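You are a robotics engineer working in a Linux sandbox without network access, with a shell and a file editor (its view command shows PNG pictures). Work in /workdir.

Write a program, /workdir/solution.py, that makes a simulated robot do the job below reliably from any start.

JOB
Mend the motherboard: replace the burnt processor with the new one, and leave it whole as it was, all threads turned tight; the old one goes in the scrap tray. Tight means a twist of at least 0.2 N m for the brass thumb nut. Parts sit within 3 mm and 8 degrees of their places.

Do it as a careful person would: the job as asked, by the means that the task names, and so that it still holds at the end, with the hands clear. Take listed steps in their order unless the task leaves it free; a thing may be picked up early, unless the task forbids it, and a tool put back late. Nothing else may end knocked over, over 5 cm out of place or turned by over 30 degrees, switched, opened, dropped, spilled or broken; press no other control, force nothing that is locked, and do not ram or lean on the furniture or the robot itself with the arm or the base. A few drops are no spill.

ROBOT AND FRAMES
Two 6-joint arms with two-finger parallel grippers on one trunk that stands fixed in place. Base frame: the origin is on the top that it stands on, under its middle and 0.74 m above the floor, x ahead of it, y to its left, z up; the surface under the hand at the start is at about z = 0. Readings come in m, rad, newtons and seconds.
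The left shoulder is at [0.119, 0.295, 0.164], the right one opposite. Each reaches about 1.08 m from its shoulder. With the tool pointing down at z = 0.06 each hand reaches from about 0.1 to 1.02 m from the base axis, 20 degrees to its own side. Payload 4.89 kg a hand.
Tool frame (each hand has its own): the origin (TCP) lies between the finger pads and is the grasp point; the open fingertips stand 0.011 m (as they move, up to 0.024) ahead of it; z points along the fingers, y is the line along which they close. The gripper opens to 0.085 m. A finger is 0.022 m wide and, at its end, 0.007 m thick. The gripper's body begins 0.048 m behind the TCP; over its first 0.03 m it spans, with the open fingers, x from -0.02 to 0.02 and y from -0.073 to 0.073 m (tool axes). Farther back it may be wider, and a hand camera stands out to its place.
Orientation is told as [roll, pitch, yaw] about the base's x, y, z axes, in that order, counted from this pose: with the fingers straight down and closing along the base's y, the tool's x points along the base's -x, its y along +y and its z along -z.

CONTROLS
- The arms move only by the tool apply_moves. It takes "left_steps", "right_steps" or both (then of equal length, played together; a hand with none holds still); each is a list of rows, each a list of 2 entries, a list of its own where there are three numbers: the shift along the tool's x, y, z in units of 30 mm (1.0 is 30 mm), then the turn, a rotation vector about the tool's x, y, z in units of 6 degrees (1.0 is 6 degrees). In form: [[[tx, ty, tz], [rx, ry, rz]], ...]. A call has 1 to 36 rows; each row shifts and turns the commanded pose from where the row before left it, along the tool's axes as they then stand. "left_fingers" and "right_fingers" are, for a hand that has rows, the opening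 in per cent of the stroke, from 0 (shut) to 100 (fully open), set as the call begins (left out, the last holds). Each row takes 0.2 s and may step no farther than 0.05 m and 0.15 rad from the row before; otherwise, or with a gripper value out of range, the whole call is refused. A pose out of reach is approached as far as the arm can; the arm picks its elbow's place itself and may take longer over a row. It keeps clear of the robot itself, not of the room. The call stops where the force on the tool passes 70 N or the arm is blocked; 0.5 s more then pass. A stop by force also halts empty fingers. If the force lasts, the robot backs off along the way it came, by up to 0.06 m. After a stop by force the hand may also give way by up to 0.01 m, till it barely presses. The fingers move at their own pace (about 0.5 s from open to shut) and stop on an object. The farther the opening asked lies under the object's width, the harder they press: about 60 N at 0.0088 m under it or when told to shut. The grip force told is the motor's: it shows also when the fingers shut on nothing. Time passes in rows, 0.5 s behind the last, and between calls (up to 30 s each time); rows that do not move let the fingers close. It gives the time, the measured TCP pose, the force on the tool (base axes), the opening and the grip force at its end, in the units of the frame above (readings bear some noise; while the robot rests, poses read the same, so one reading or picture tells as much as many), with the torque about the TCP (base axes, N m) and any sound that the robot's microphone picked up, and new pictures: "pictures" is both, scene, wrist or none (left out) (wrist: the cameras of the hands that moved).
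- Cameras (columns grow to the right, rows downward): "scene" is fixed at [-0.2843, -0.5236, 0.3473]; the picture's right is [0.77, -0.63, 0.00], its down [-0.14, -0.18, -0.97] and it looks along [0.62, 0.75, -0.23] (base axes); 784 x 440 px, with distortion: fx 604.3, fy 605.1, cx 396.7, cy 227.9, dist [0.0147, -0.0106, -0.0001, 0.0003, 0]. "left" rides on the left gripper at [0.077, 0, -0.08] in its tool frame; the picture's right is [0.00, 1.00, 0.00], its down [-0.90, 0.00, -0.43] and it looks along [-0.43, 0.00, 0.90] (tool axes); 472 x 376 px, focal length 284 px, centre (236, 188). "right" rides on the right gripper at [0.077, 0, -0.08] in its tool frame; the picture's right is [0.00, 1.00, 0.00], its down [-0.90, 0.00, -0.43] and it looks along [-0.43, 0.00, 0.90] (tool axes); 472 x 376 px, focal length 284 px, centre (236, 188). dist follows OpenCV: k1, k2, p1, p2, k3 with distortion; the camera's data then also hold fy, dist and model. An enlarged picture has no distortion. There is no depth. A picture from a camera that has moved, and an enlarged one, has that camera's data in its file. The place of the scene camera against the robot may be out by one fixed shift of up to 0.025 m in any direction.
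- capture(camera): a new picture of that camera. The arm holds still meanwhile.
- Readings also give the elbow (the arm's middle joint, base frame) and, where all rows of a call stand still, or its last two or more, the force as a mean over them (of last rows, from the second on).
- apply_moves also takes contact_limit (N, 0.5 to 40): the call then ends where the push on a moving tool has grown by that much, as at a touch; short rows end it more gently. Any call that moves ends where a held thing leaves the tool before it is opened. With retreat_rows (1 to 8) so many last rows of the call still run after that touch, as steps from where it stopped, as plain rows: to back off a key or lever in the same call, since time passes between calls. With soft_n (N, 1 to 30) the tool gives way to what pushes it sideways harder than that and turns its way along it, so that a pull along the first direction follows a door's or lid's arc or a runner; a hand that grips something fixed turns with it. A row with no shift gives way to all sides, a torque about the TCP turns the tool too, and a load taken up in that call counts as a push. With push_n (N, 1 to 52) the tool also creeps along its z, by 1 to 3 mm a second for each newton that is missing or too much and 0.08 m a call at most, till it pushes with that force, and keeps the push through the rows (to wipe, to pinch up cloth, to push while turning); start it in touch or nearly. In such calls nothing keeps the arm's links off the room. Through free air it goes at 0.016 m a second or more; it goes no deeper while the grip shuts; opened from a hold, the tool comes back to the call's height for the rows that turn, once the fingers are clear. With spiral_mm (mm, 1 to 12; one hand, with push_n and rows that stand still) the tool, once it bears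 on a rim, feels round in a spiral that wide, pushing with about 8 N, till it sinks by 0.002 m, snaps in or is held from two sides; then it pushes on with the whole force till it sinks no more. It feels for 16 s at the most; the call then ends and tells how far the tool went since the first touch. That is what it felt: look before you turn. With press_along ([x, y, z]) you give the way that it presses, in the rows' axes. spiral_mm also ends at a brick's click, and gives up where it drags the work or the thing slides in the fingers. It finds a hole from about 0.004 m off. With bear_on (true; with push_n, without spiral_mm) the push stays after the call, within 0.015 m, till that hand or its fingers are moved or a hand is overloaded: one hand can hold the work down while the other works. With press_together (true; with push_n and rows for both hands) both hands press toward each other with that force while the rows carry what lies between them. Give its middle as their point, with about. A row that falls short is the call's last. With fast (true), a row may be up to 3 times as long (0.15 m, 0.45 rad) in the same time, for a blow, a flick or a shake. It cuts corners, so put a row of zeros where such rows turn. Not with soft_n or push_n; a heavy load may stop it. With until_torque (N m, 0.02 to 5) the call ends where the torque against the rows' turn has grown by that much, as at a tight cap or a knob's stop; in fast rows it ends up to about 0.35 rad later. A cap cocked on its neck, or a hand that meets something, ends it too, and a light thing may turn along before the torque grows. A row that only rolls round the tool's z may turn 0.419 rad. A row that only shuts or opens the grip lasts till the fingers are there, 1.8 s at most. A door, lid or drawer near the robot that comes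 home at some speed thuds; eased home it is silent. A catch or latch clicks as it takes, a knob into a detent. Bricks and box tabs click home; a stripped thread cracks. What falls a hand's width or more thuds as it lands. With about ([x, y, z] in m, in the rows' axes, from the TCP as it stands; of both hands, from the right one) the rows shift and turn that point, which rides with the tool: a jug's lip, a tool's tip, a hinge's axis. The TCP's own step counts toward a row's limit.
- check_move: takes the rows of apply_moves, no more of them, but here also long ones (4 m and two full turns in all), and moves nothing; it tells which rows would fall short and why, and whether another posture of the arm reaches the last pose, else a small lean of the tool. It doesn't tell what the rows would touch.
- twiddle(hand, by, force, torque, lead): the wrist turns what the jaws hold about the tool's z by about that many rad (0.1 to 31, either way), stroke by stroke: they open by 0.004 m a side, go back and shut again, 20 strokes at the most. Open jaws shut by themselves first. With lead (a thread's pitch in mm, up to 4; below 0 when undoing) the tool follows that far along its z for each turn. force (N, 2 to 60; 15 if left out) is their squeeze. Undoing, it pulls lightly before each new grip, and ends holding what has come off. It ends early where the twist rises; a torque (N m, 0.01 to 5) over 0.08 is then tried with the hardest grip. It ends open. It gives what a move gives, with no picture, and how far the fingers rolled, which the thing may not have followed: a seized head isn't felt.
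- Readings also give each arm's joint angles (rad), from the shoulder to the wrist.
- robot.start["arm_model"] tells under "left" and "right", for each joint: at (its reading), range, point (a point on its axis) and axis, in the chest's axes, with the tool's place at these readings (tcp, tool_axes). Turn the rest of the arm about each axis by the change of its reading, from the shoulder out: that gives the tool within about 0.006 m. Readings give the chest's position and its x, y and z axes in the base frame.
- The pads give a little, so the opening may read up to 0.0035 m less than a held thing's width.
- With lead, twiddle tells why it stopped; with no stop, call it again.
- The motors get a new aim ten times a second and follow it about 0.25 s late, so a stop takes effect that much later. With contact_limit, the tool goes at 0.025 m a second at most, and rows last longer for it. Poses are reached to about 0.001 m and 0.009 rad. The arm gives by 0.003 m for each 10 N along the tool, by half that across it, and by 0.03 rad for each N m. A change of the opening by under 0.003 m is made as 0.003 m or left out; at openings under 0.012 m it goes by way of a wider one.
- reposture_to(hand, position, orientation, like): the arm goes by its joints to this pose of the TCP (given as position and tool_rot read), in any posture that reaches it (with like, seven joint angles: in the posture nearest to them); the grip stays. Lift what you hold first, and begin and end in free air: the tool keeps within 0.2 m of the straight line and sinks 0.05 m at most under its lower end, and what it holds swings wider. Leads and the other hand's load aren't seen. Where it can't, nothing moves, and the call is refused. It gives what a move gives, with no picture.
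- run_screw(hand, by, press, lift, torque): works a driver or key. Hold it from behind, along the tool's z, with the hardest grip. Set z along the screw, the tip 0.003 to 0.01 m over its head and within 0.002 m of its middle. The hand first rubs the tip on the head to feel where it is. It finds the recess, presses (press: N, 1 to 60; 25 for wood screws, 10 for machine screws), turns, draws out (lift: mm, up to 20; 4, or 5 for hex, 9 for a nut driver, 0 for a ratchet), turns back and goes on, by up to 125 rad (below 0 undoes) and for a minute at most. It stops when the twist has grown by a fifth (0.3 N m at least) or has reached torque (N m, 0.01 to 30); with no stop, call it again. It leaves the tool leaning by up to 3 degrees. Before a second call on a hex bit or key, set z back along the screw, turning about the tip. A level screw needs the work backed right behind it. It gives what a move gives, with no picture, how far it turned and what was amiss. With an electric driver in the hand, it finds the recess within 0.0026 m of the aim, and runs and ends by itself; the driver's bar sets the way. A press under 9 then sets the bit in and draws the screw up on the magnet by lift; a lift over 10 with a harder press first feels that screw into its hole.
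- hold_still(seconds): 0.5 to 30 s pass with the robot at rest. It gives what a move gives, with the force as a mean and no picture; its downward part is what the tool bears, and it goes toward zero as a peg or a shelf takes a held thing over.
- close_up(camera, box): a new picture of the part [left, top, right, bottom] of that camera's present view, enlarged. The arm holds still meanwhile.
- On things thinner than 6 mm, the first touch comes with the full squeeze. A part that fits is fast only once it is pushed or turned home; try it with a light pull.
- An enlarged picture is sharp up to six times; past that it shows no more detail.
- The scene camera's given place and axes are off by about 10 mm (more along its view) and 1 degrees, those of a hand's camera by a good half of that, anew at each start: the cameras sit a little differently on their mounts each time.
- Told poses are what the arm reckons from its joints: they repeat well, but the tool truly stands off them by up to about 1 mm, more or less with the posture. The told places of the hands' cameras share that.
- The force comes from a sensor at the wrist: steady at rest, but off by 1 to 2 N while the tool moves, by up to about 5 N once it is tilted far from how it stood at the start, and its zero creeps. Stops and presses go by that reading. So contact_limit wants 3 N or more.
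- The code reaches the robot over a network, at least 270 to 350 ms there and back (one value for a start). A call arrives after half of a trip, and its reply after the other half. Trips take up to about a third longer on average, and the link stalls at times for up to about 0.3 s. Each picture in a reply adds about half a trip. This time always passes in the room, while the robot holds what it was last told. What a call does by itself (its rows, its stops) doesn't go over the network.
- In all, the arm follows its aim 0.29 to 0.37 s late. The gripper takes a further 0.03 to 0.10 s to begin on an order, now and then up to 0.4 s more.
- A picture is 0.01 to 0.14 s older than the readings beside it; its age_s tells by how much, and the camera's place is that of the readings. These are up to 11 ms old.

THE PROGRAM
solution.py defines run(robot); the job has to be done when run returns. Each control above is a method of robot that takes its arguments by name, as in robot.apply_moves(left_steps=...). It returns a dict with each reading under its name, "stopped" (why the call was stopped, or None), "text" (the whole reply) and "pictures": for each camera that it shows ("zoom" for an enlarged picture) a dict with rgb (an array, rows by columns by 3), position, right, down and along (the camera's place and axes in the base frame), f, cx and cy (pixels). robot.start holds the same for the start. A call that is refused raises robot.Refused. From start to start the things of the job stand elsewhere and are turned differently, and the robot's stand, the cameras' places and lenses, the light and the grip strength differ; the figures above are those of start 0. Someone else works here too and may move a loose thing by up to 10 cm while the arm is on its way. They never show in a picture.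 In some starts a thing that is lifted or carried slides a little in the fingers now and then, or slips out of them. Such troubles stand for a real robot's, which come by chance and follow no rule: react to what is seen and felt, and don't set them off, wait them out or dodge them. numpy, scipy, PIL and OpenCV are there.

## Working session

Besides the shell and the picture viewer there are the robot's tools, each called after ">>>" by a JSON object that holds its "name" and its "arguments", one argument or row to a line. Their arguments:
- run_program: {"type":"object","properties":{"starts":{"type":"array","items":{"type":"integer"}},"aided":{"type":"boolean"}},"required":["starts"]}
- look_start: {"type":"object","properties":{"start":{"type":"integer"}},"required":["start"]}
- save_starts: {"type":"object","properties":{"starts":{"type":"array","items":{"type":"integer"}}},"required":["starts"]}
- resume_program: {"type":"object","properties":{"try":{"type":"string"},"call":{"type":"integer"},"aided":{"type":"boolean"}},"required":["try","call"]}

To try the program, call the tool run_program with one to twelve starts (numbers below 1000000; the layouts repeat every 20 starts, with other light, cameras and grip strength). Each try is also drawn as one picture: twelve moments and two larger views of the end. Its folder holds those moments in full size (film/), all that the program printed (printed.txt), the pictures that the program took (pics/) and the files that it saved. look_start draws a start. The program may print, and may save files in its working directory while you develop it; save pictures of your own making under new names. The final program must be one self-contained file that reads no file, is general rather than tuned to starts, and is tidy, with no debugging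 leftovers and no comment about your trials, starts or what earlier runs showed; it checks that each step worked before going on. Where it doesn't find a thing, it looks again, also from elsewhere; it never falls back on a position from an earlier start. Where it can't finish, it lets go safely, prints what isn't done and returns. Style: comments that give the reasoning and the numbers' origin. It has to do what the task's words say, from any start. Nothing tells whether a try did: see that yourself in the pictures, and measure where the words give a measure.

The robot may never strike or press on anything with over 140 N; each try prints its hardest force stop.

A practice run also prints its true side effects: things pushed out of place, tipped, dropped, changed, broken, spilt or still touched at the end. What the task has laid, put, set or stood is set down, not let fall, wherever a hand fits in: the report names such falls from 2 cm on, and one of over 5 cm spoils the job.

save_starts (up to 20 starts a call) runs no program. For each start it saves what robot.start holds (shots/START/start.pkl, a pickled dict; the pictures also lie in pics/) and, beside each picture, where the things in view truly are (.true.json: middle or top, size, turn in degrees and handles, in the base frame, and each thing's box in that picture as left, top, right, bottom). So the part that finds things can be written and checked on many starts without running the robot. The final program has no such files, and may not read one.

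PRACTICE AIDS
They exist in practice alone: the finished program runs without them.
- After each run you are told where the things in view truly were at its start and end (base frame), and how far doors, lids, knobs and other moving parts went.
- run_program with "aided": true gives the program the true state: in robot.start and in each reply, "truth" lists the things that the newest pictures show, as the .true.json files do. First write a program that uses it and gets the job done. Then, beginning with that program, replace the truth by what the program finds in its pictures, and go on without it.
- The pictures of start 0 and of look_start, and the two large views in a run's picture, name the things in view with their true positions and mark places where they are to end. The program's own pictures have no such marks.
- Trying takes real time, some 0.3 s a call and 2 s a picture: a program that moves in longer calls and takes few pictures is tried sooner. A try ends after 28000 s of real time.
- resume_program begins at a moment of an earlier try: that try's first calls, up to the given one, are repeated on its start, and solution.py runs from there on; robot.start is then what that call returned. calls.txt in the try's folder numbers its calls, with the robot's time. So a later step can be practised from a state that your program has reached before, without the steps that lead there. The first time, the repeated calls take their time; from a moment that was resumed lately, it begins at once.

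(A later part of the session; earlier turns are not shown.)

View /workdir/pics/sheet0.png

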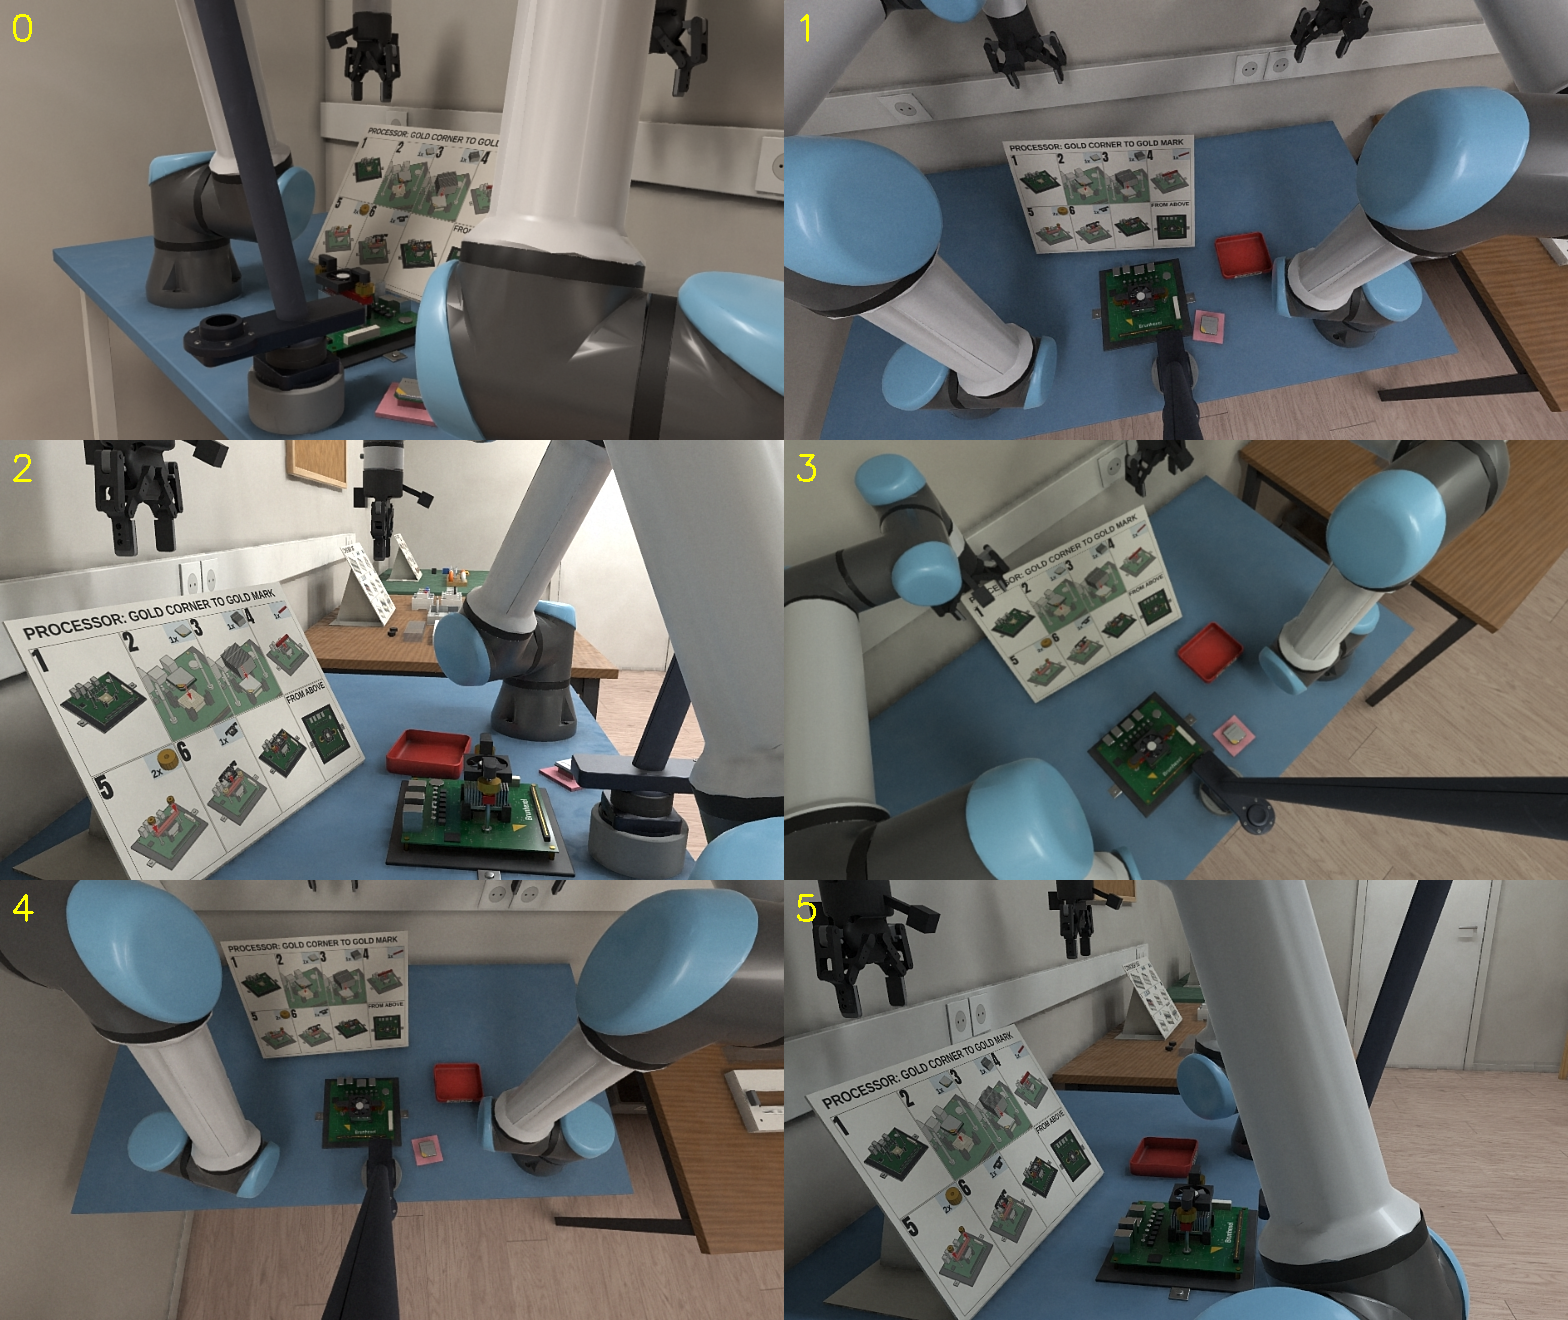

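View /workdir/pics/sheet1.png

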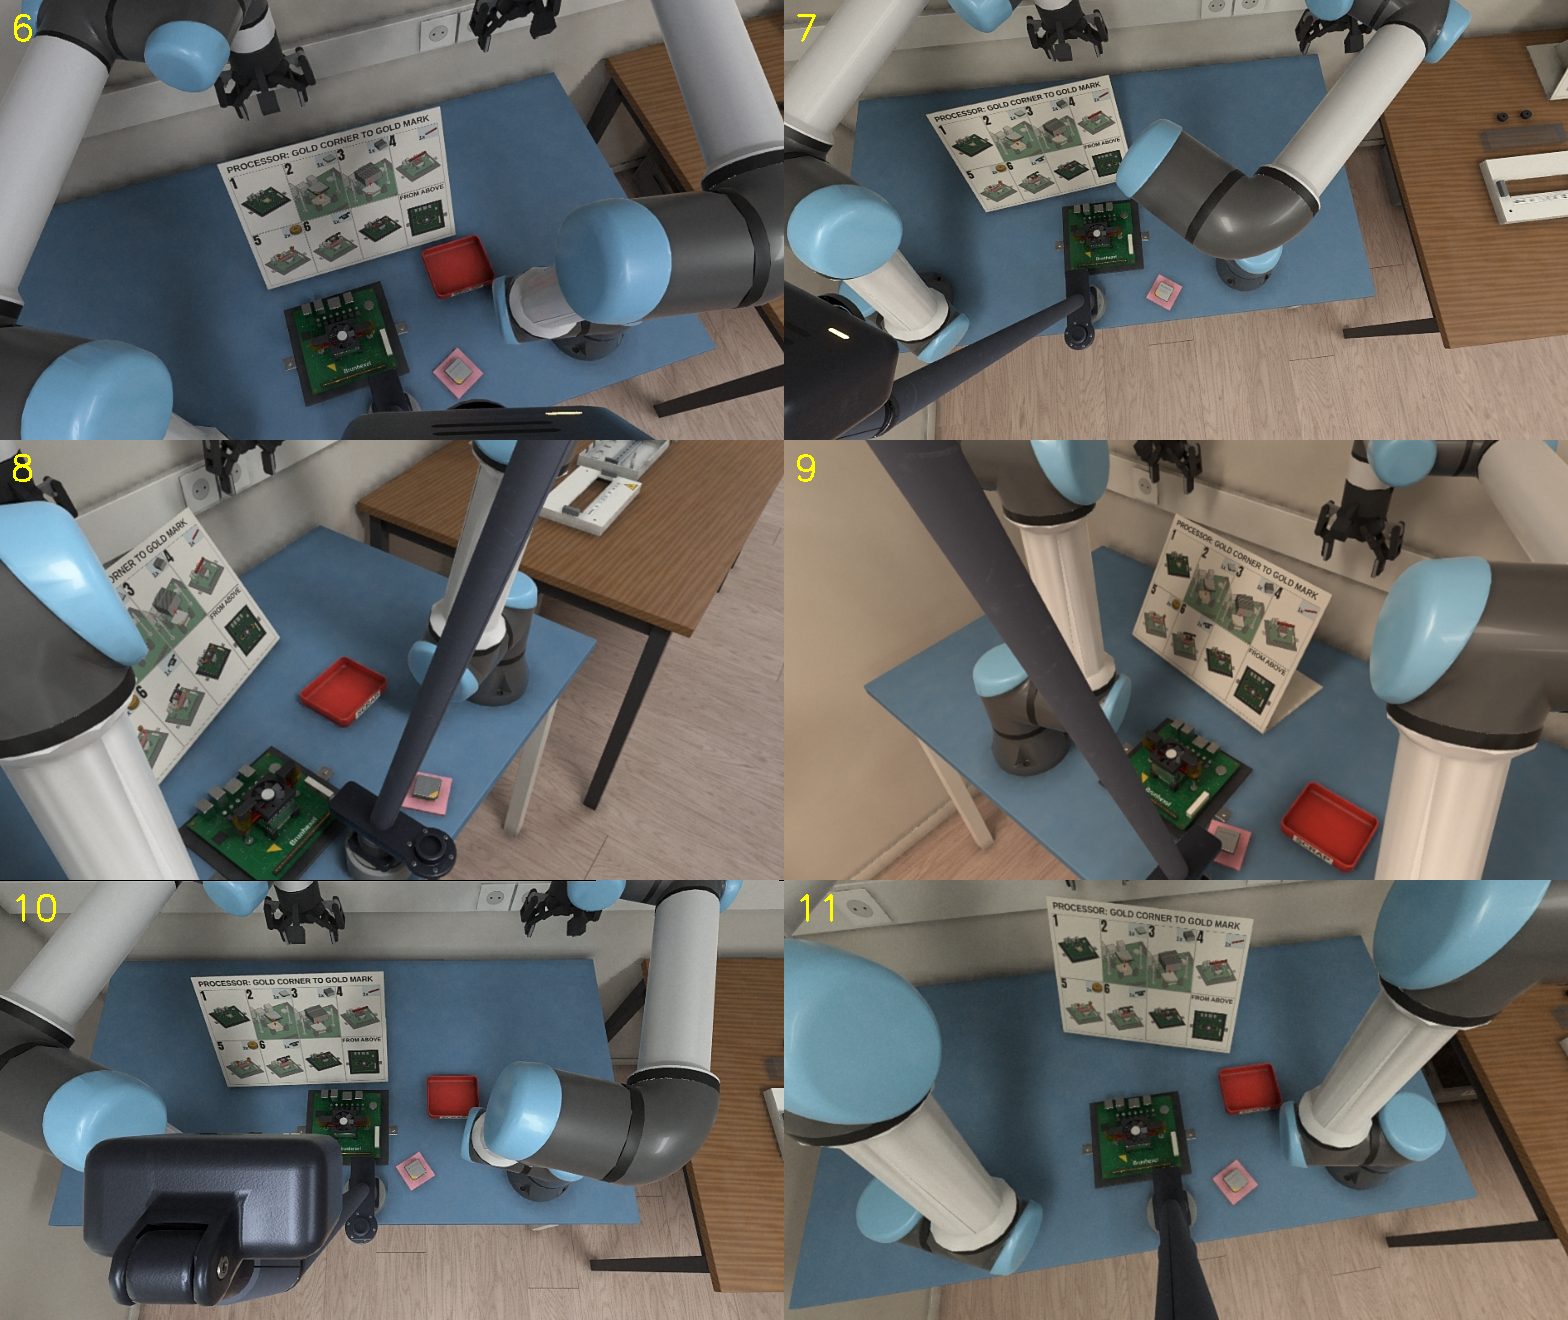

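View /workdir/pics/sheet2.png

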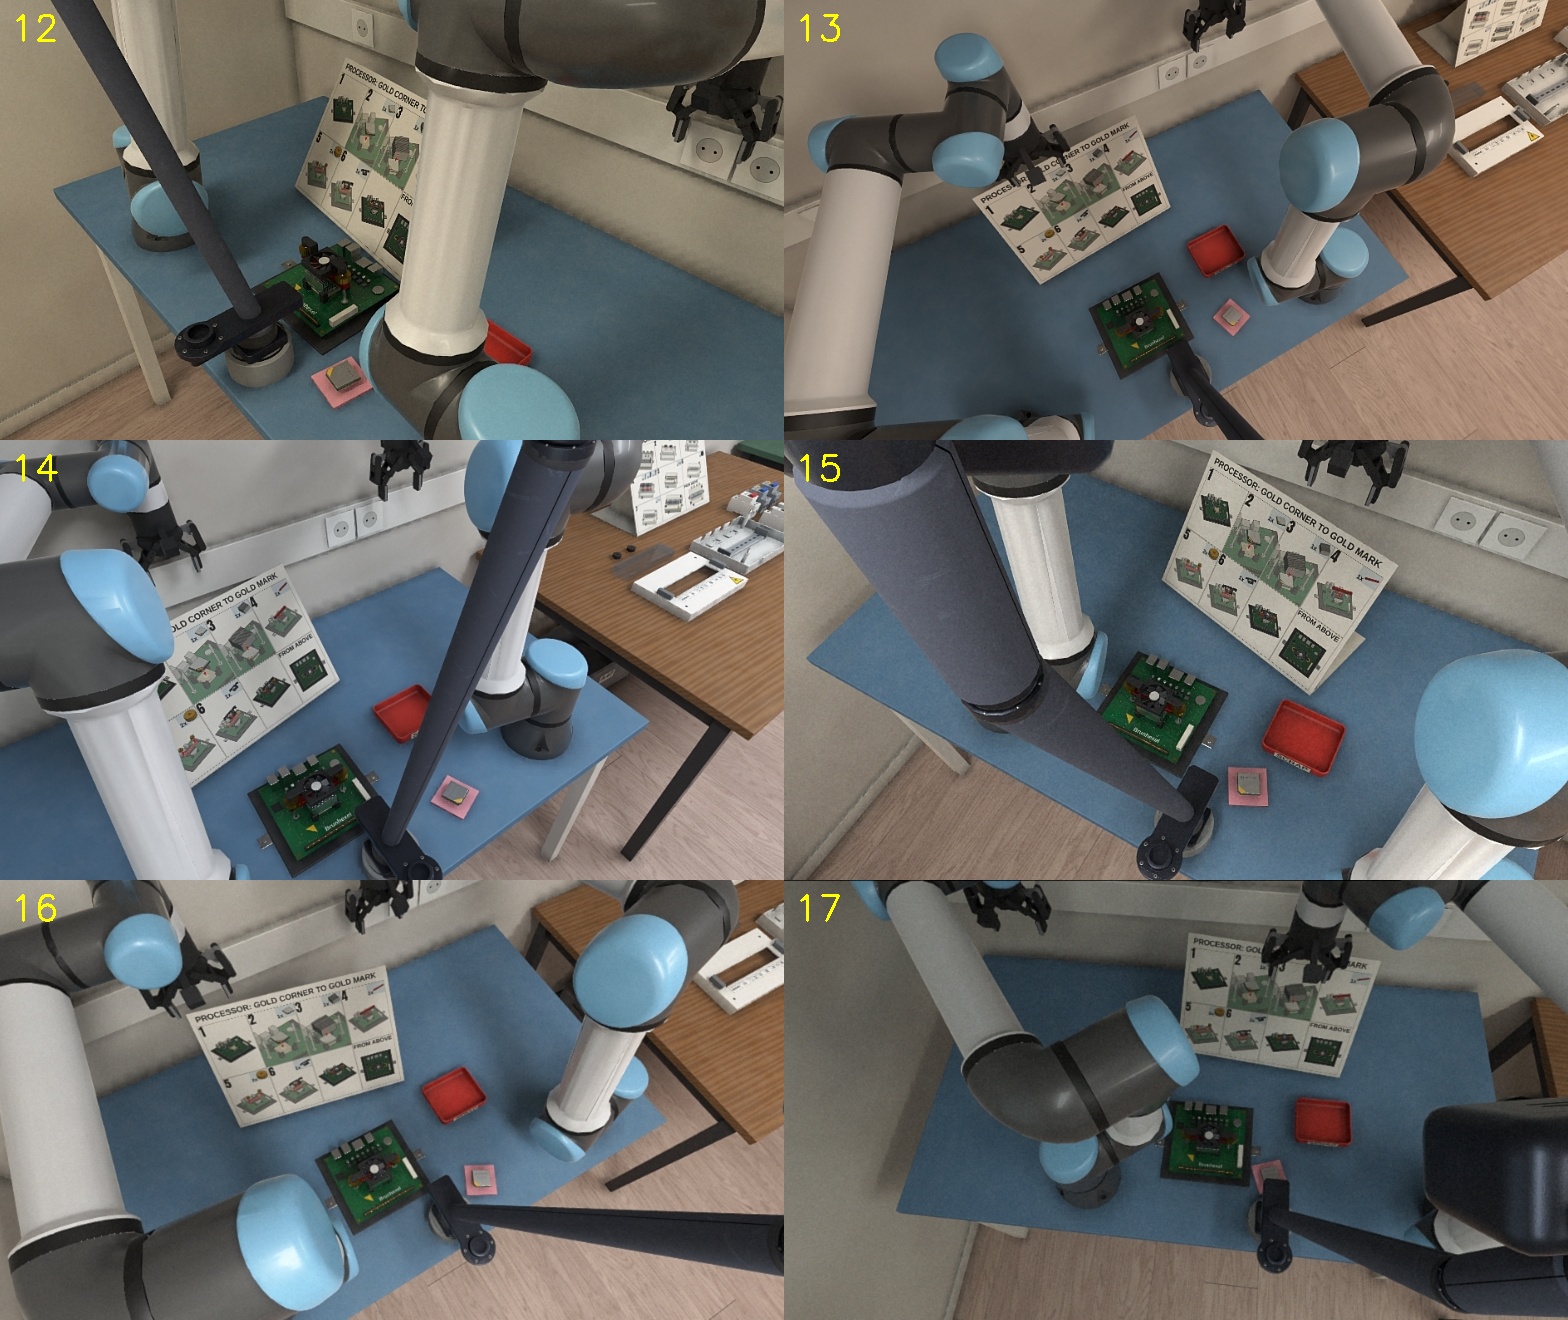

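```bash
mkdir -p /workdir/dev && cd /workdir && cat > dev/base.py <<'E'
import numpy as np, cv2, pickle
from scipy.spatial.transform import Rotation as Rot
np.set_printoptions(precision=4, suppress=True, linewidth=160)
R0 = np.diag([-1., 1., -1.])
def rpy(r, p, y): return Rot.from_euler('xyz', [r, p, y]).as_matrix() @ R0
def down(yaw_deg, pitch=0, roll=0): return rpy(np.radians(roll), np.radians(pitch), np.radians(yaw_deg))
class Arm:
    def __init__(s, robot, side):
        s.r, s.side = robot, side
        s.take(robot.start); s.sync()
    def take(s, rep):
        s.rep = rep
        s.p = np.array(rep[s.side+'_position']); s.R = rpy(*rep[s.side+'_tool_rot'])
        s.f = np.array(rep[s.side+'_wrist_force']); s.m = np.array(rep[s.side+'_moment']); s.gap = rep[s.side+'_finger_gap']; s.grip = rep[s.side+'_grasp_force']
        s.q = np.array(rep[s.side+'_joint angles'])
        return rep
    def sync(s): s.cp, s.cR = s.p.copy(), s.R.copy()
    def rows(s, p0, R0_, p, R, step=0.045, astep=0.14):
        rv = Rot.from_matrix(R0_.T @ R).as_rotvec()
        n = int(max(1, np.ceil(np.linalg.norm(p-p0)/step), np.ceil(np.linalg.norm(rv)/astep)))
        out = []; Rc = R0_
        for i in range(n):
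            out.append([list(map(float, Rc.T @ (p-p0)/n/0.03)), list(map(float, rv/n/np.radians(6)))])
            Rc = Rc @ Rot.from_rotvec(rv/n).as_matrix()
        return out
    def go(s, p=None, R=None, gap=None, step=0.045, astep=0.14, still=0, say=True, **kw):
        p = s.cp.copy() if p is None else np.array(p, float); R = s.cR if R is None else R
        rows = s.rows(s.cp, s.cR, p, R, step, astep) + [[[0,0,0],[0,0,0]]]*still
        if gap is not None: kw[s.side+'_fingers'] = float(np.clip(gap/0.085*100, 0, 100))
        while rows:
            rep = s.take(s.r.apply_moves(**{s.side+'_steps': rows[:36]}, **kw)); rows = rows[36:]
            if rep['stopped']: break
        if rep['stopped']: s.sync()
        else: s.cp, s.cR = p, R
        if say: s.say('go %s' % p)
        return rep
    def say(s, t=''):
        print('%6.1f %s %s | p %s rot %s f %s m %s gap %.4f grip %.1f q %s | %s %s' % (s.rep['clock'], s.side[0], t, s.p, np.round(np.degrees(s.rep[s.side+'_tool_rot']),1), s.f, s.m, s.gap, s.grip, np.round(s.q,2), s.rep['stopped'], s.rep.get('sound','')))
    def check(s, p, R, p0=None, R0_=None):
        rows = s.rows(s.cp, s.cR, np.array(p,float), R, 0.2, 0.5)
        return s.r.check_move(**{s.side+'_steps': rows})
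    def cap(s): 
        rep = s.r.capture(camera=s.side); return rep['pictures'][s.side]
    def zoom(s, box): 
        return s.r.close_up(camera=s.side, box=[int(b) for b in box])['pictures']['zoom']
def project(c, P):
    d = np.asarray(P, float) - c['position']
    z = d @ c['along']
    return np.stack([c['cx'] + c['f']*(d @ c['right'])/z, c['cy'] + c.get('fy', c['f'])*(d @ c['down'])/z], -1)
def keep(name, pic):
    pickle.dump(pic, open(name+'.pkl', 'wb'))
E
cat > dev/e1.py <<'E'
def run(robot):
    r = robot.close_up(camera='scene', box=[0,140,380,440]); print(r['text']); print({k:(v.shape if k=='rgb' else v) for k,v in r['pictures']['zoom'].items()})
    robot.close_up(camera='scene', box=[130,175,330,310])
    robot.close_up(camera='scene', box=[90,270,290,440])
    robot.close_up(camera='scene', box=[420,280,560,400])
    L = Arm(robot,'left'); R = Arm(robot,'right')
    print(L.check([0.165,-0.05,0.30], down(0))['text'])
    print(R.check([0.165,-0.05,0.30], down(0))['text'])
    L.go([0.5,0.3,0.36])
    R.go([0.25,-0.3,0.33]); R.go([0.2,-0.05,0.3]); R.cap()
    R.go([0.165,-0.05,0.18]); R.cap()
    print(R.rep['text'])
    r=robot.close_up(camera='right', box=[136,60,336,220]); print({k:(v.shape if k=='rgb' else v) for k,v in r['pictures']['zoom'].items()})
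    R.go(R=down(90)); R.cap()
    robot.capture(camera='scene')
E
cat dev/base.py dev/e1.py > solution.py
```

```text
(no output)
```

>>> {"name": "run_program", "arguments": {
  "starts": [2],
  "aided": true
}}

```text
start 2: the program ran to its end; ended at 18 s after 16 calls; force stops 0; side effects: none; picture: runs/003_start2/film.png
truly, at the start (base frame, m): new processor middle [0.029, -0.203, 0.019], turned -59.0 degrees; heat sink middle [0.165, -0.05, 0.044], turned -90.0 degrees; clamp bar middle [0.165, -0.05, 0.06], turned -90.0 degrees; brass thumb nut middle [0.165, 0.0, 0.073], turned -90.0 degrees; brass thumb nut middle [0.165, -0.1, 0.073], turned -90.0 degrees; cooling fan middle [0.165, -0.05, 0.083], turned -90.0 degrees; burnt processor middle [0.165, -0.05, 0.029], turned -90.0 degrees; scrap tray inside top [0.238, -0.237, 0.004], turned 80.0 degrees; cooler leaflet middle [0.497, -0.058, 0.133], turned -110.0 degrees; scrap tray middle [0.238, -0.237, 0.013], turned 80.0 degrees
truly, at the end (base frame, m): new processor middle [0.029, -0.203, 0.019], turned -59.0 degrees; heat sink middle [0.165, -0.05, 0.044], turned -90.0 degrees; clamp bar middle [0.165, -0.05, 0.06], turned -90.0 degrees; brass thumb nut middle [0.165, 0.0, 0.073], turned -90.0 degrees; brass thumb nut middle [0.165, -0.1, 0.073], turned -90.0 degrees; cooling fan middle [0.165, -0.05, 0.083], turned -90.0 degrees; burnt processor middle [0.165, -0.05, 0.029], turned -90.0 degrees; scrap tray inside top [0.238, -0.237, 0.004], turned 80.0 degrees; scrap tray middle [0.238, -0.237, 0.013], turned 80.0 degrees; pink pad middle [0.029, -0.203, 0.008], turned -59.0 degrees; cooler leaflet middle [0.497, -0.058, 0.133], turned -110.0 degrees
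1.48 times; it has an f, cx and cy of its own
{'position': array([0.2187, 0.6379, 0.3652]), 'right': array([-0.9947, -0.1029,  0.    ]), 'down': array([-0.0251,  0.2424, -0.9699]), 'along': array([ 0.0998, -0.9647, -0.2437]), 'f': 895.3, 'cx': 599.1, 'cy': 130.0, 'age_s': 0.059, 'rgb': (443, 784, 3)}
every row is in reach
every row is in reach
   5.3 l go [0.5  0.3  0.36] | p [0.4997 0.3005 0.3598] rot [-0.3 -0.1  0. ] f [ 0.5 -0.3  0.3] m [0.05 0.06 0.  ] gap 0.0850 grip 0.0 q [-0.04 -0.13  0.    1.66  1.53  1.57 -0.04] | None 
   7.5 r go [ 0.25 -0.3   0.33] | p [ 0.2491 -0.3005  0.3293] rot [-0.4 -0.2  0. ] f [ 0.5 -0.1 -0.9] m [0.03 0.05 0.01] gap 0.0850 grip 0.1 q [-0.07 -0.78  0.    2.08  1.31  1.58 -0.07] | None 
   9.7 r go [ 0.2  -0.05  0.3 ] | p [ 0.1993 -0.0501  0.2995] rot [-0.4 -0.1  0. ] f [ 0.5  0.2 -0.3] m [-0.02  0.05 -0.02] gap 0.0850 grip 0.0 q [ 0.87 -0.28  0.    1.93  1.64  1.58  0.87] | None 
  11.9 r go [ 0.165 -0.05   0.18 ] | p [ 0.1649 -0.0495  0.1804] rot [-0.2 -0.1  0. ] f [-0.1  0.  -0.2] m [ 0.   -0.03 -0.02] gap 0.0850 grip 0.1 q [ 0.94 -0.23  0.    2.21  1.98  1.57  0.94] | None 
clock: 11.9
left_position: [0.5, 0.3, 0.3598]
left_tool_rot: [0.0, 0.0, 0.0]
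left_wrist_force: [0.5, -0.3, 0.1]
left_moment: [0.04, 0.05, 0.01]
left_finger_gap: 0.085
left_grasp_force: 0.1
left_joint angles: [-0.033, -0.131, 0.0, 1.662, 1.529, 1.571, -0.033]
left_elbow: [0.0041, 0.4111, 0.5849]
right_position: [0.1649, -0.0495, 0.1804]
right_tool_rot: [-0.004, -0.002, 0.0]
right_wrist_force: [-0.1, 0.0, -0.2]
right_moment: [0.0, -0.03, -0.02]
right_finger_gap: 0.085
right_grasp_force: 0.1
right_joint angles: [0.941, -0.234, 0.0, 2.211, 1.976, 1.573, 0.941]
right_elbow: [-0.0037, -0.4948, 0.5781]
right joints allow a turn about the tool's z of: [2.094, -3.84]
chest position: [-0.0, 0.0, 0.164]
chest axes: [[1.0, 0.0, 0.0], [0.0, 1.0, 0.0], [0.0, 0.0, 1.0]]
{'position': array([ 0.0881, -0.0495,  0.2588]), 'right': array([ 0.0003,  1.    , -0.0022]), 'down': array([0.9025, 0.0008, 0.4308]), 'along': array([ 0.4308, -0.0021, -0.9025]), 'f': 667.5, 'cx': 236.0, 'cy': 300.8, 'age_s': 0.039, 'rgb': (376, 472, 3)}
  16.4 r go [ 0.165 -0.05   0.18 ] | p [ 0.1649 -0.0497  0.1802] rot [-0.1 -0.1 89.9] f [0.4 0.7 0.2] m [-0.09  0.05 -0.02] gap 0.0850 grip 0.0 q [ 0.94 -0.24  0.    2.22  1.98  1.57 -0.63] | None
```

```bash
cd /workdir && ls runs/003_start2 runs/003_start2/*/; cat runs/003_start2/calls.txt | cut -c1-200; cat > dev/mont.py <<'E'
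import sys,cv2,numpy as np
# mont.py out cols scale files...
out,cols,sc=sys.argv[1],int(sys.argv[2]),float(sys.argv[3])
ims=[cv2.imread(f) for f in sys.argv[4:]]
ims=[cv2.resize(i,None,fx=sc,fy=sc,interpolation=cv2.INTER_CUBIC if sc>1 else cv2.INTER_AREA) for i in ims]
H=max(i.shape[0] for i in ims);W=max(i.shape[1] for i in ims)
rows=(len(ims)+cols-1)//cols
M=np.zeros((rows*H,cols*W,3),np.uint8)
for k,(i,f) in enumerate(zip(ims,sys.argv[4:])):
    cv2.putText(i,f.split('/')[-1][:-4],(4,14),0,0.45,(0,255,255),1)
    M[k//cols*H:k//cols*H+i.shape[0],k%cols*W:k%cols*W+i.shape[1]]=i
cv2.imwrite(out,M)
E
```

```text
runs/003_start2:
calls.txt
film
film.png
pics
printed.txt
solution.py

runs/003_start2/film/:
00_0s.png
01_0s.png
02_5s.png
03_5s.png
04_5s.png
05_12s.png
06_12s.png
07_17s.png
08_17s.png
09_17s.png
10_18s.png
11_18s.png

runs/003_start2/pics/:
000_left.json
000_left.png
000_right.json
000_right.png
000_scene.json
000_scene.png
001_zoom.json
001_zoom.png
002_zoom.json
002_zoom.png
003_zoom.json
003_zoom.png
004_zoom.json
004_zoom.png
011_right.json
011_right.png
014_right.json
014_right.png
015_zoom.json
015_zoom.png
017_right.json
017_right.png
018_scene.json
018_scene.png
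1 0.2 s close_up
2 0.7 s close_up
3 1.3 s close_up
4 1.8 s close_up
5 2.3 s check_move
6 2.7 s check_move
7 5.3 s apply_moves
8 7.5 s apply_moves
9 9.7 s apply_moves
10 10.1 s capture
11 11.9 s apply_moves
12 12.2 s capture
13 12.7 s close_up
14 16.4 s apply_moves
15 16.8 s capture
16 17.3 s capture
```

```bash
cd /workdir && python3 dev/mont.py pics/m.png 2 1 runs/003_start2/pics/00[1-4]_zoom.png; python3 dev/mont.py pics/m2.png 2 1.6 runs/003_start2/pics/01[1-7]*.png
```

```text
(no output)
```

View /workdir/pics/m.png

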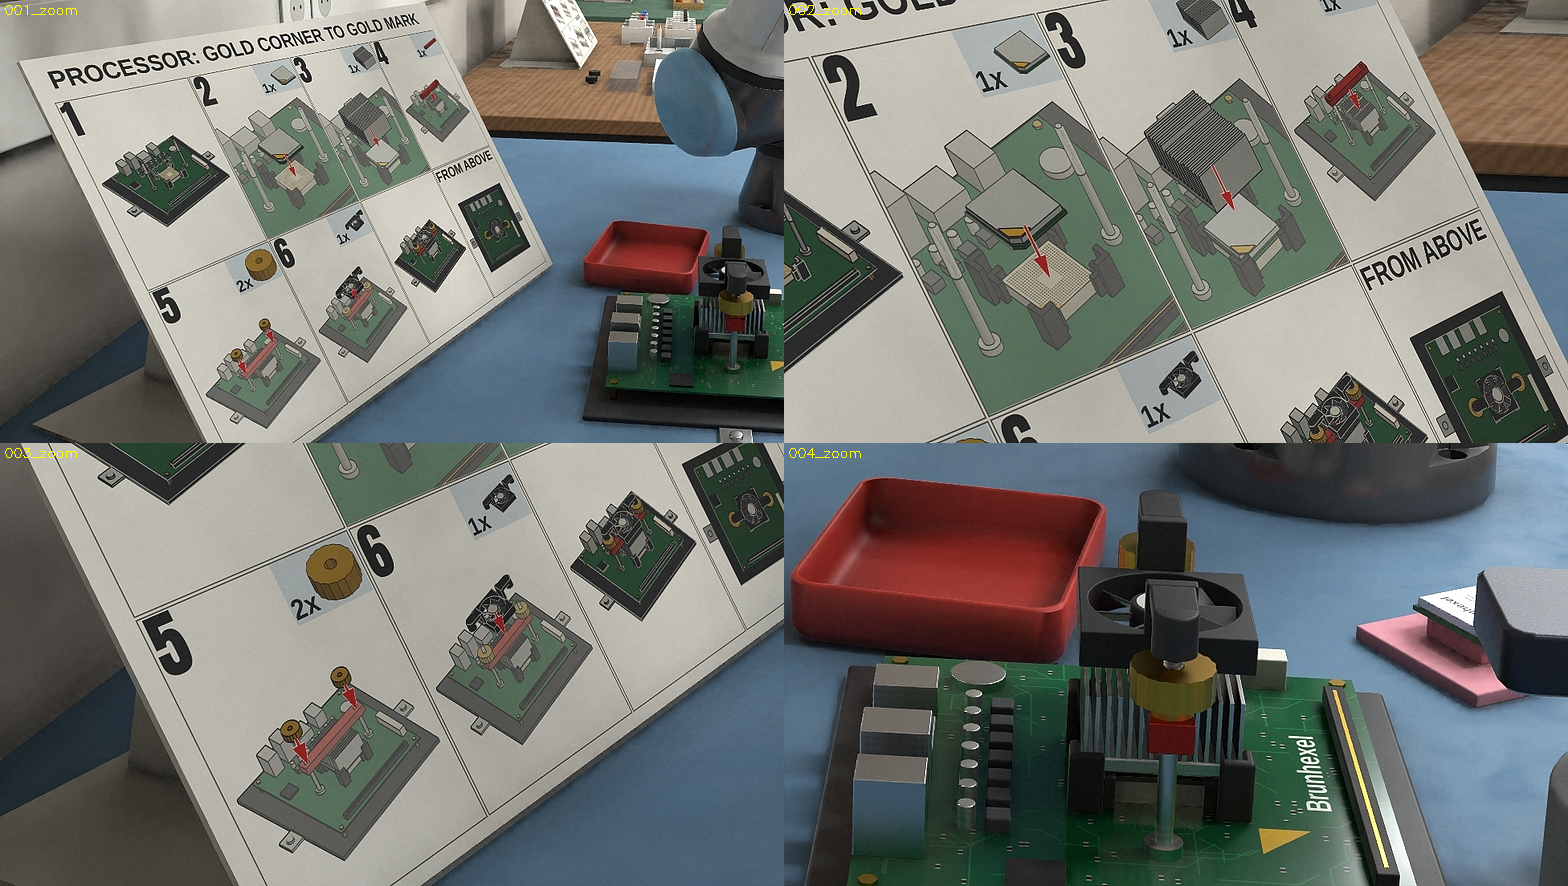

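View /workdir/pics/m2.png

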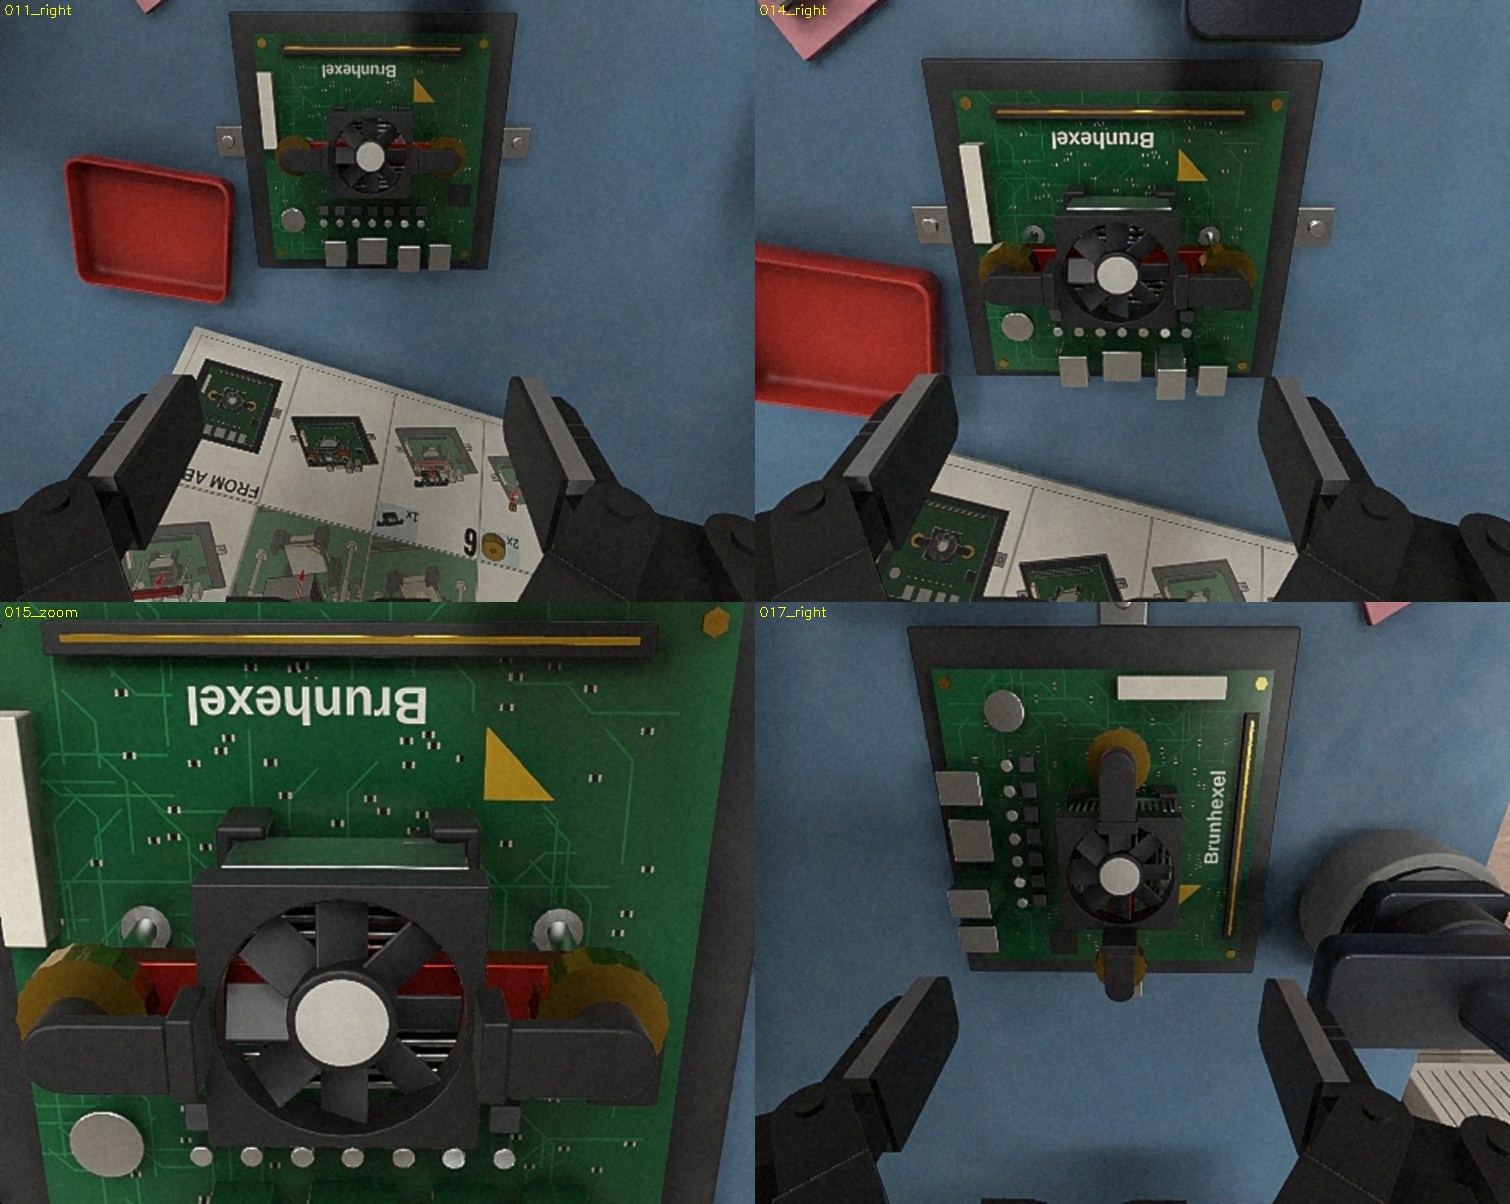

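```bash
cd /workdir && cat >> dev/base.py <<'E'
CAM_P = np.array([0.077, 0, -0.08]); CAM_A = np.array([-0.4305, 0, 0.9026])
def view_pose(target, dist, yaw, tilt):
    "tool pose with the camera axis on target; tilt = extra lean in degrees"
    R = Rot.from_euler('z', yaw, degrees=True).as_matrix() @ Rot.from_euler('y', -tilt, degrees=True).as_matrix() @ R0
    c = np.array(target) - dist * (R @ CAM_A)
    return c - R @ CAM_P, R
def zoom_at(A, P, size):
    c = dict(position=A.p + A.R @ CAM_P, right=A.R[:,1], along=A.R @ CAM_A, down=A.R @ np.array([-0.9026,0,-0.4305]), f=284., cx=236., cy=188.)
    u, v = project(c, P); w = max(40, 284*size/2/((np.array(P)-c['position'])@c['along'])); h = w*376/472
    u = np.clip(u, w, 472-w); v = np.clip(v, h, 376-h)
    return A.zoom([u-w, v-h, u+w, v+h])
E
cat > dev/e2.py <<'E'
def run(robot):
    L = Arm(robot,'left'); R = Arm(robot,'right')
    L.go([0.5,0.35,0.36])
    B=np.array([0.165,0.05,0.06])
    R.go([0.25,-0.15,0.33])
    for yaw,tilt in ((90,45),(125,45),(55,45)):
        R.go(*view_pose(B,0.24,yaw,tilt)); 
        zoom_at(R,B,0.13)
        zoom_at(R,B+[0,-0.05,0.02],0.06)
        zoom_at(R,B+[0,-0.02,-0.03],0.07)
    R.go([0.2,0,0.25],down(90))
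    R.go(*view_pose(B,0.2,180,10)); zoom_at(R,B,0.13); zoom_at(R,B+[0,-0.05,0.02],0.06)
    R.go([0.2,0,0.25],down(90))
    N=[0.063,-0.121,0.02]
    R.go(*view_pose(N,0.2,90,-20)); R.cap(); zoom_at(R,N,0.09)
    R.go(*view_pose(N,0.2,140,35)); zoom_at(R,N,0.09)
    print(R.rep['truth'])
E
cat dev/base.py dev/e2.py > solution.py
```

```text
(no output)
```

>>> {"name": "run_program", "arguments": {
  "starts": [4],
  "aided": true
}}

```text
start 4: the program ran to its end; ended at 34 s after 24 calls; force stops 0; side effects: none; picture: runs/004_start4/film.png
truly, at the start (base frame, m): new processor middle [0.063, -0.121, 0.019], turned -81.0 degrees; heat sink middle [0.165, 0.05, 0.044], turned -90.0 degrees; clamp bar middle [0.165, 0.05, 0.06], turned -90.0 degrees; brass thumb nut middle [0.165, 0.1, 0.073], turned -90.0 degrees; brass thumb nut middle [0.165, 0.0, 0.073], turned -90.0 degrees; cooling fan middle [0.165, 0.05, 0.083], turned -90.0 degrees; scrap tray inside top [0.25, -0.22, 0.004], turned -90.0 degrees; cooler leaflet middle [0.454, 0.13, 0.133], turned -86.0 degrees
truly, at the end (base frame, m): new processor middle [0.063, -0.121, 0.019], turned -81.0 degrees; heat sink middle [0.165, 0.05, 0.044], turned -90.0 degrees; clamp bar middle [0.165, 0.05, 0.06], turned -90.0 degrees; brass thumb nut middle [0.165, 0.1, 0.073], turned -90.0 degrees; brass thumb nut middle [0.165, 0.0, 0.073], turned -90.0 degrees; cooling fan middle [0.165, 0.05, 0.083], turned -90.0 degrees; burnt processor middle [0.165, 0.05, 0.029], turned -90.0 degrees; pink pad middle [0.063, -0.121, 0.008], turned -81.0 degrees; scrap tray middle [0.25, -0.22, 0.013], turned -90.0 degrees; cooler leaflet middle [0.454, 0.13, 0.133], turned -86.0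 degrees
.9 -39.8  45.4] f [-0.2 -0.1  0.6] m [ 0.02  0.02 -0.06] gap 0.0851 grip 0.1 q [ 1.25 -0.26  0.    2.66  3.04  1.84  0.36] | None 
  19.9 r go [0.2  0.   0.25] | p [ 0.2259 -0.0084  0.2625] rot [ 3.6  4.  81.1] f [ 0.  -0.2 -0.9] m [0.01 0.01 0.  ] gap 0.0851 grip 0.1 q [ 0.87 -0.1   0.    1.86  1.67  1.56 -0.54] | None 
  23.2 r go [0.1914 0.05   0.1574] | p [0.2183 0.0362 0.1673] rot [  4.3 -13.4 170.3] f [ 0.5  0.1 -0.1] m [-0.02  0.07  0.01] gap 0.0851 grip 0.0 q [ 0.87  0.1   0.    1.91  1.82  1.41 -2.12] | None 
  27.6 r go [0.2  0.   0.25] | p [ 0.2264 -0.0087  0.2625] rot [ 3.6  3.9 81. ] f [ 0.   0.3 -1.1] m [-0.04  0.02  0.  ] gap 0.0851 grip 0.0 q [ 0.87 -0.1   0.    1.86  1.67  1.55 -0.54] | None 
  29.5 r go [ 0.063  -0.0952  0.1176] | p [ 0.0669 -0.0895  0.1453] rot [ 3.6 24.  82.4] f [-0.1  0.2 -1.3] m [-0.1   0.03  0.04] gap 0.0851 grip 0.0 q [ 1.17 -0.08  0.    2.13  1.63  1.62 -0.25] | None 
  33.5 r go [ 0.1129 -0.1629  0.0971] | p [ 0.0992 -0.1542  0.1294] rot [  9.2 -27.2 120.3] f [0.  1.2 0.6] m [-0.2  -0.03  0.06] gap 0.0851 grip 0.0 q [ 0.36 -0.74  0.    2.6   1.6   1.14 -1.84] | None 
[{'name': 'new processor', 'centre': [0.063, -0.121, 0.019], 'size': [0.04, 0.04, 0.006], 'yaw': -81.0, 'tilt': 0, 'foot_top_z': [0.016, 0.022]}, {'name': 'heat sink', 'centre': [0.165, 0.05, 0.044], 'size': [0.05, 0.05, 0.026], 'yaw': -90.0, 'tilt': 0, 'foot_top_z': [0.031, 0.057]}, {'name': 'clamp bar', 'centre': [0.165, 0.05, 0.06], 'size': [0.118, 0.014, 0.01], 'yaw': -90.0, 'tilt': 0, 'foot_top_z': [0.055, 0.065]}, {'name': 'brass thumb nut', 'centre': [0.165, 0.1, 0.073], 'size': [0.026, 0.026, 0.015], 'yaw': -90.0, 'tilt': 0, 'foot_top_z': [0.065, 0.08]}, {'name': 'brass thumb nut', 'centre': [0.165, 0.0, 0.073], 'size': [0.026, 0.026, 0.015], 'yaw':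 -90.0, 'tilt': 0, 'foot_top_z': [0.065, 0.08]}, {'name': 'cooling fan', 'centre': [0.165, 0.05, 0.083], 'size': [0.114, 0.055, 0.03], 'yaw': -90.0, 'tilt': 0, 'foot_top_z': [0.068, 0.098]}, {'name': 'scrap tray inside', 'top': [0.25, -0.22, 0.004], 'size': [0.124, 0.104], 'yaw': -90.0}, {'name': 'pink pad', 'centre': [0.063, -0.121, 0.008], 'size': [0.07, 0.07, 0.016], 'yaw': -81.0, 'tilt': 0, 'foot_top_z': [0.0, 0.016]}, {'name': 'scrap tray', 'centre': [0.25, -0.22, 0.013], 'size': [0.13, 0.11, 0.026], 'yaw': -90.0, 'tilt': 0, 'foot_top_z': [0.0, 0.026]}, {'name': 'cooler leaflet', 'centre': [0.454, 0.13, 0.133], 'size': [0.42, 0.193, 0.265], 'yaw': -86.0, 'tilt': 0, 'foot_top_z': [0.0, 0.265]}]
```

```bash
cd /workdir && cut -c1-260 runs/004_start4/printed.txt | head -12; python3 dev/mont.py pics/m.png 3 1.1 $(ls runs/004_start4/pics/*zoom.png | head -9);  python3 dev/mont.py pics/m2.png 3 1.1 $(ls runs/004_start4/pics/0[12]*.png | tail -5)
```

```text
   2.2 l go [0.5  0.35 0.36] | p [0.4997 0.3497 0.3604] rot [-0.2 -0.2  0.1] f [-0.1 -1.  -0.3] m [ 0.17 -0.01  0.03] gap 0.0851 grip 0.1 q [-0.15 -0.16  0.    1.68  1.53  1.57 -0.15] | None 
   5.0 r go [ 0.25 -0.15  0.33] | p [ 0.2497 -0.1498  0.3297] rot [-0.3 -0.2  0. ] f [ 0.5  0.  -0.7] m [ 0.01  0.07 -0.01] gap 0.0851 grip 0.2 q [ 0.55 -0.46  0.    1.96  1.5   1.58  0.55] | None 
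   8.3 r go [ 0.165  -0.0652  0.138 ] | p [ 0.1739 -0.074   0.1581] rot [  4.4 -41.   77.9] f [-0.7  0.6  1.3] m [-0.16 -0.07 -0.1 ] gap 0.0851 grip 0.1 q [ 0.4  -0.7   0.    2.77  2.47  0.95 -0.86] | None 
  11.7 r go [ 0.2311 -0.0444  0.138 ] | p [ 0.2421 -0.0635  0.1527] rot [  7.1 -43.5 111.1] f [-0.6  1.3  0.5] m [-0.19 -0.11 -0.02] gap 0.0851 grip 0.1 q [ 0.27 -0.24  0.    2.42  1.92  0.84 -1.82] | None 
  15.9 r go [ 0.0989 -0.0444  0.138 ] | p [ 0.1114 -0.0429  0.1604] rot [  0.9 -39.8  45.4] f [-0.2 -0.1  0.6] m [ 0.02  0.02 -0.06] gap 0.0851 grip 0.1 q [ 1.25 -0.26  0.    2.66  3.04  1.84  0.36] | None 
  19.9 r go [0.2  0.   0.25] | p [ 0.2259 -0.0084  0.2625] rot [ 3.6  4.  81.1] f [ 0.  -0.2 -0.9] m [0.01 0.01 0.  ] gap 0.0851 grip 0.1 q [ 0.87 -0.1   0.    1.86  1.67  1.56 -0.54] | None 
  23.2 r go [0.1914 0.05   0.1574] | p [0.2183 0.0362 0.1673] rot [  4.3 -13.4 170.3] f [ 0.5  0.1 -0.1] m [-0.02  0.07  0.01] gap 0.0851 grip 0.0 q [ 0.87  0.1   0.    1.91  1.82  1.41 -2.12] | None 
  27.6 r go [0.2  0.   0.25] | p [ 0.2264 -0.0087  0.2625] rot [ 3.6  3.9 81. ] f [ 0.   0.3 -1.1] m [-0.04  0.02  0.  ] gap 0.0851 grip 0.0 q [ 0.87 -0.1   0.    1.86  1.67  1.55 -0.54] | None 
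  29.5 r go [ 0.063  -0.0952  0.1176] | p [ 0.0669 -0.0895  0.1453] rot [ 3.6 24.  82.4] f [-0.1  0.2 -1.3] m [-0.1   0.03  0.04] gap 0.0851 grip 0.0 q [ 1.17 -0.08  0.    2.13  1.63  1.62 -0.25] | None 
  33.5 r go [ 0.1129 -0.1629  0.0971] | p [ 0.0992 -0.1542  0.1294] rot [  9.2 -27.2 120.3] f [0.  1.2 0.6] m [-0.2  -0.03  0.06] gap 0.0851 grip 0.0 q [ 0.36 -0.74  0.    2.6   1.6   1.14 -1.84] | None 
[{'name': 'new processor', 'centre': [0.063, -0.121, 0.019], 'size': [0.04, 0.04, 0.006], 'yaw': -81.0, 'tilt': 0, 'foot_top_z': [0.016, 0.022]}, {'name': 'heat sink', 'centre': [0.165, 0.05, 0.044], 'size': [0.05, 0.05, 0.026], 'yaw': -90.0, 'tilt': 0, 'foot_
```

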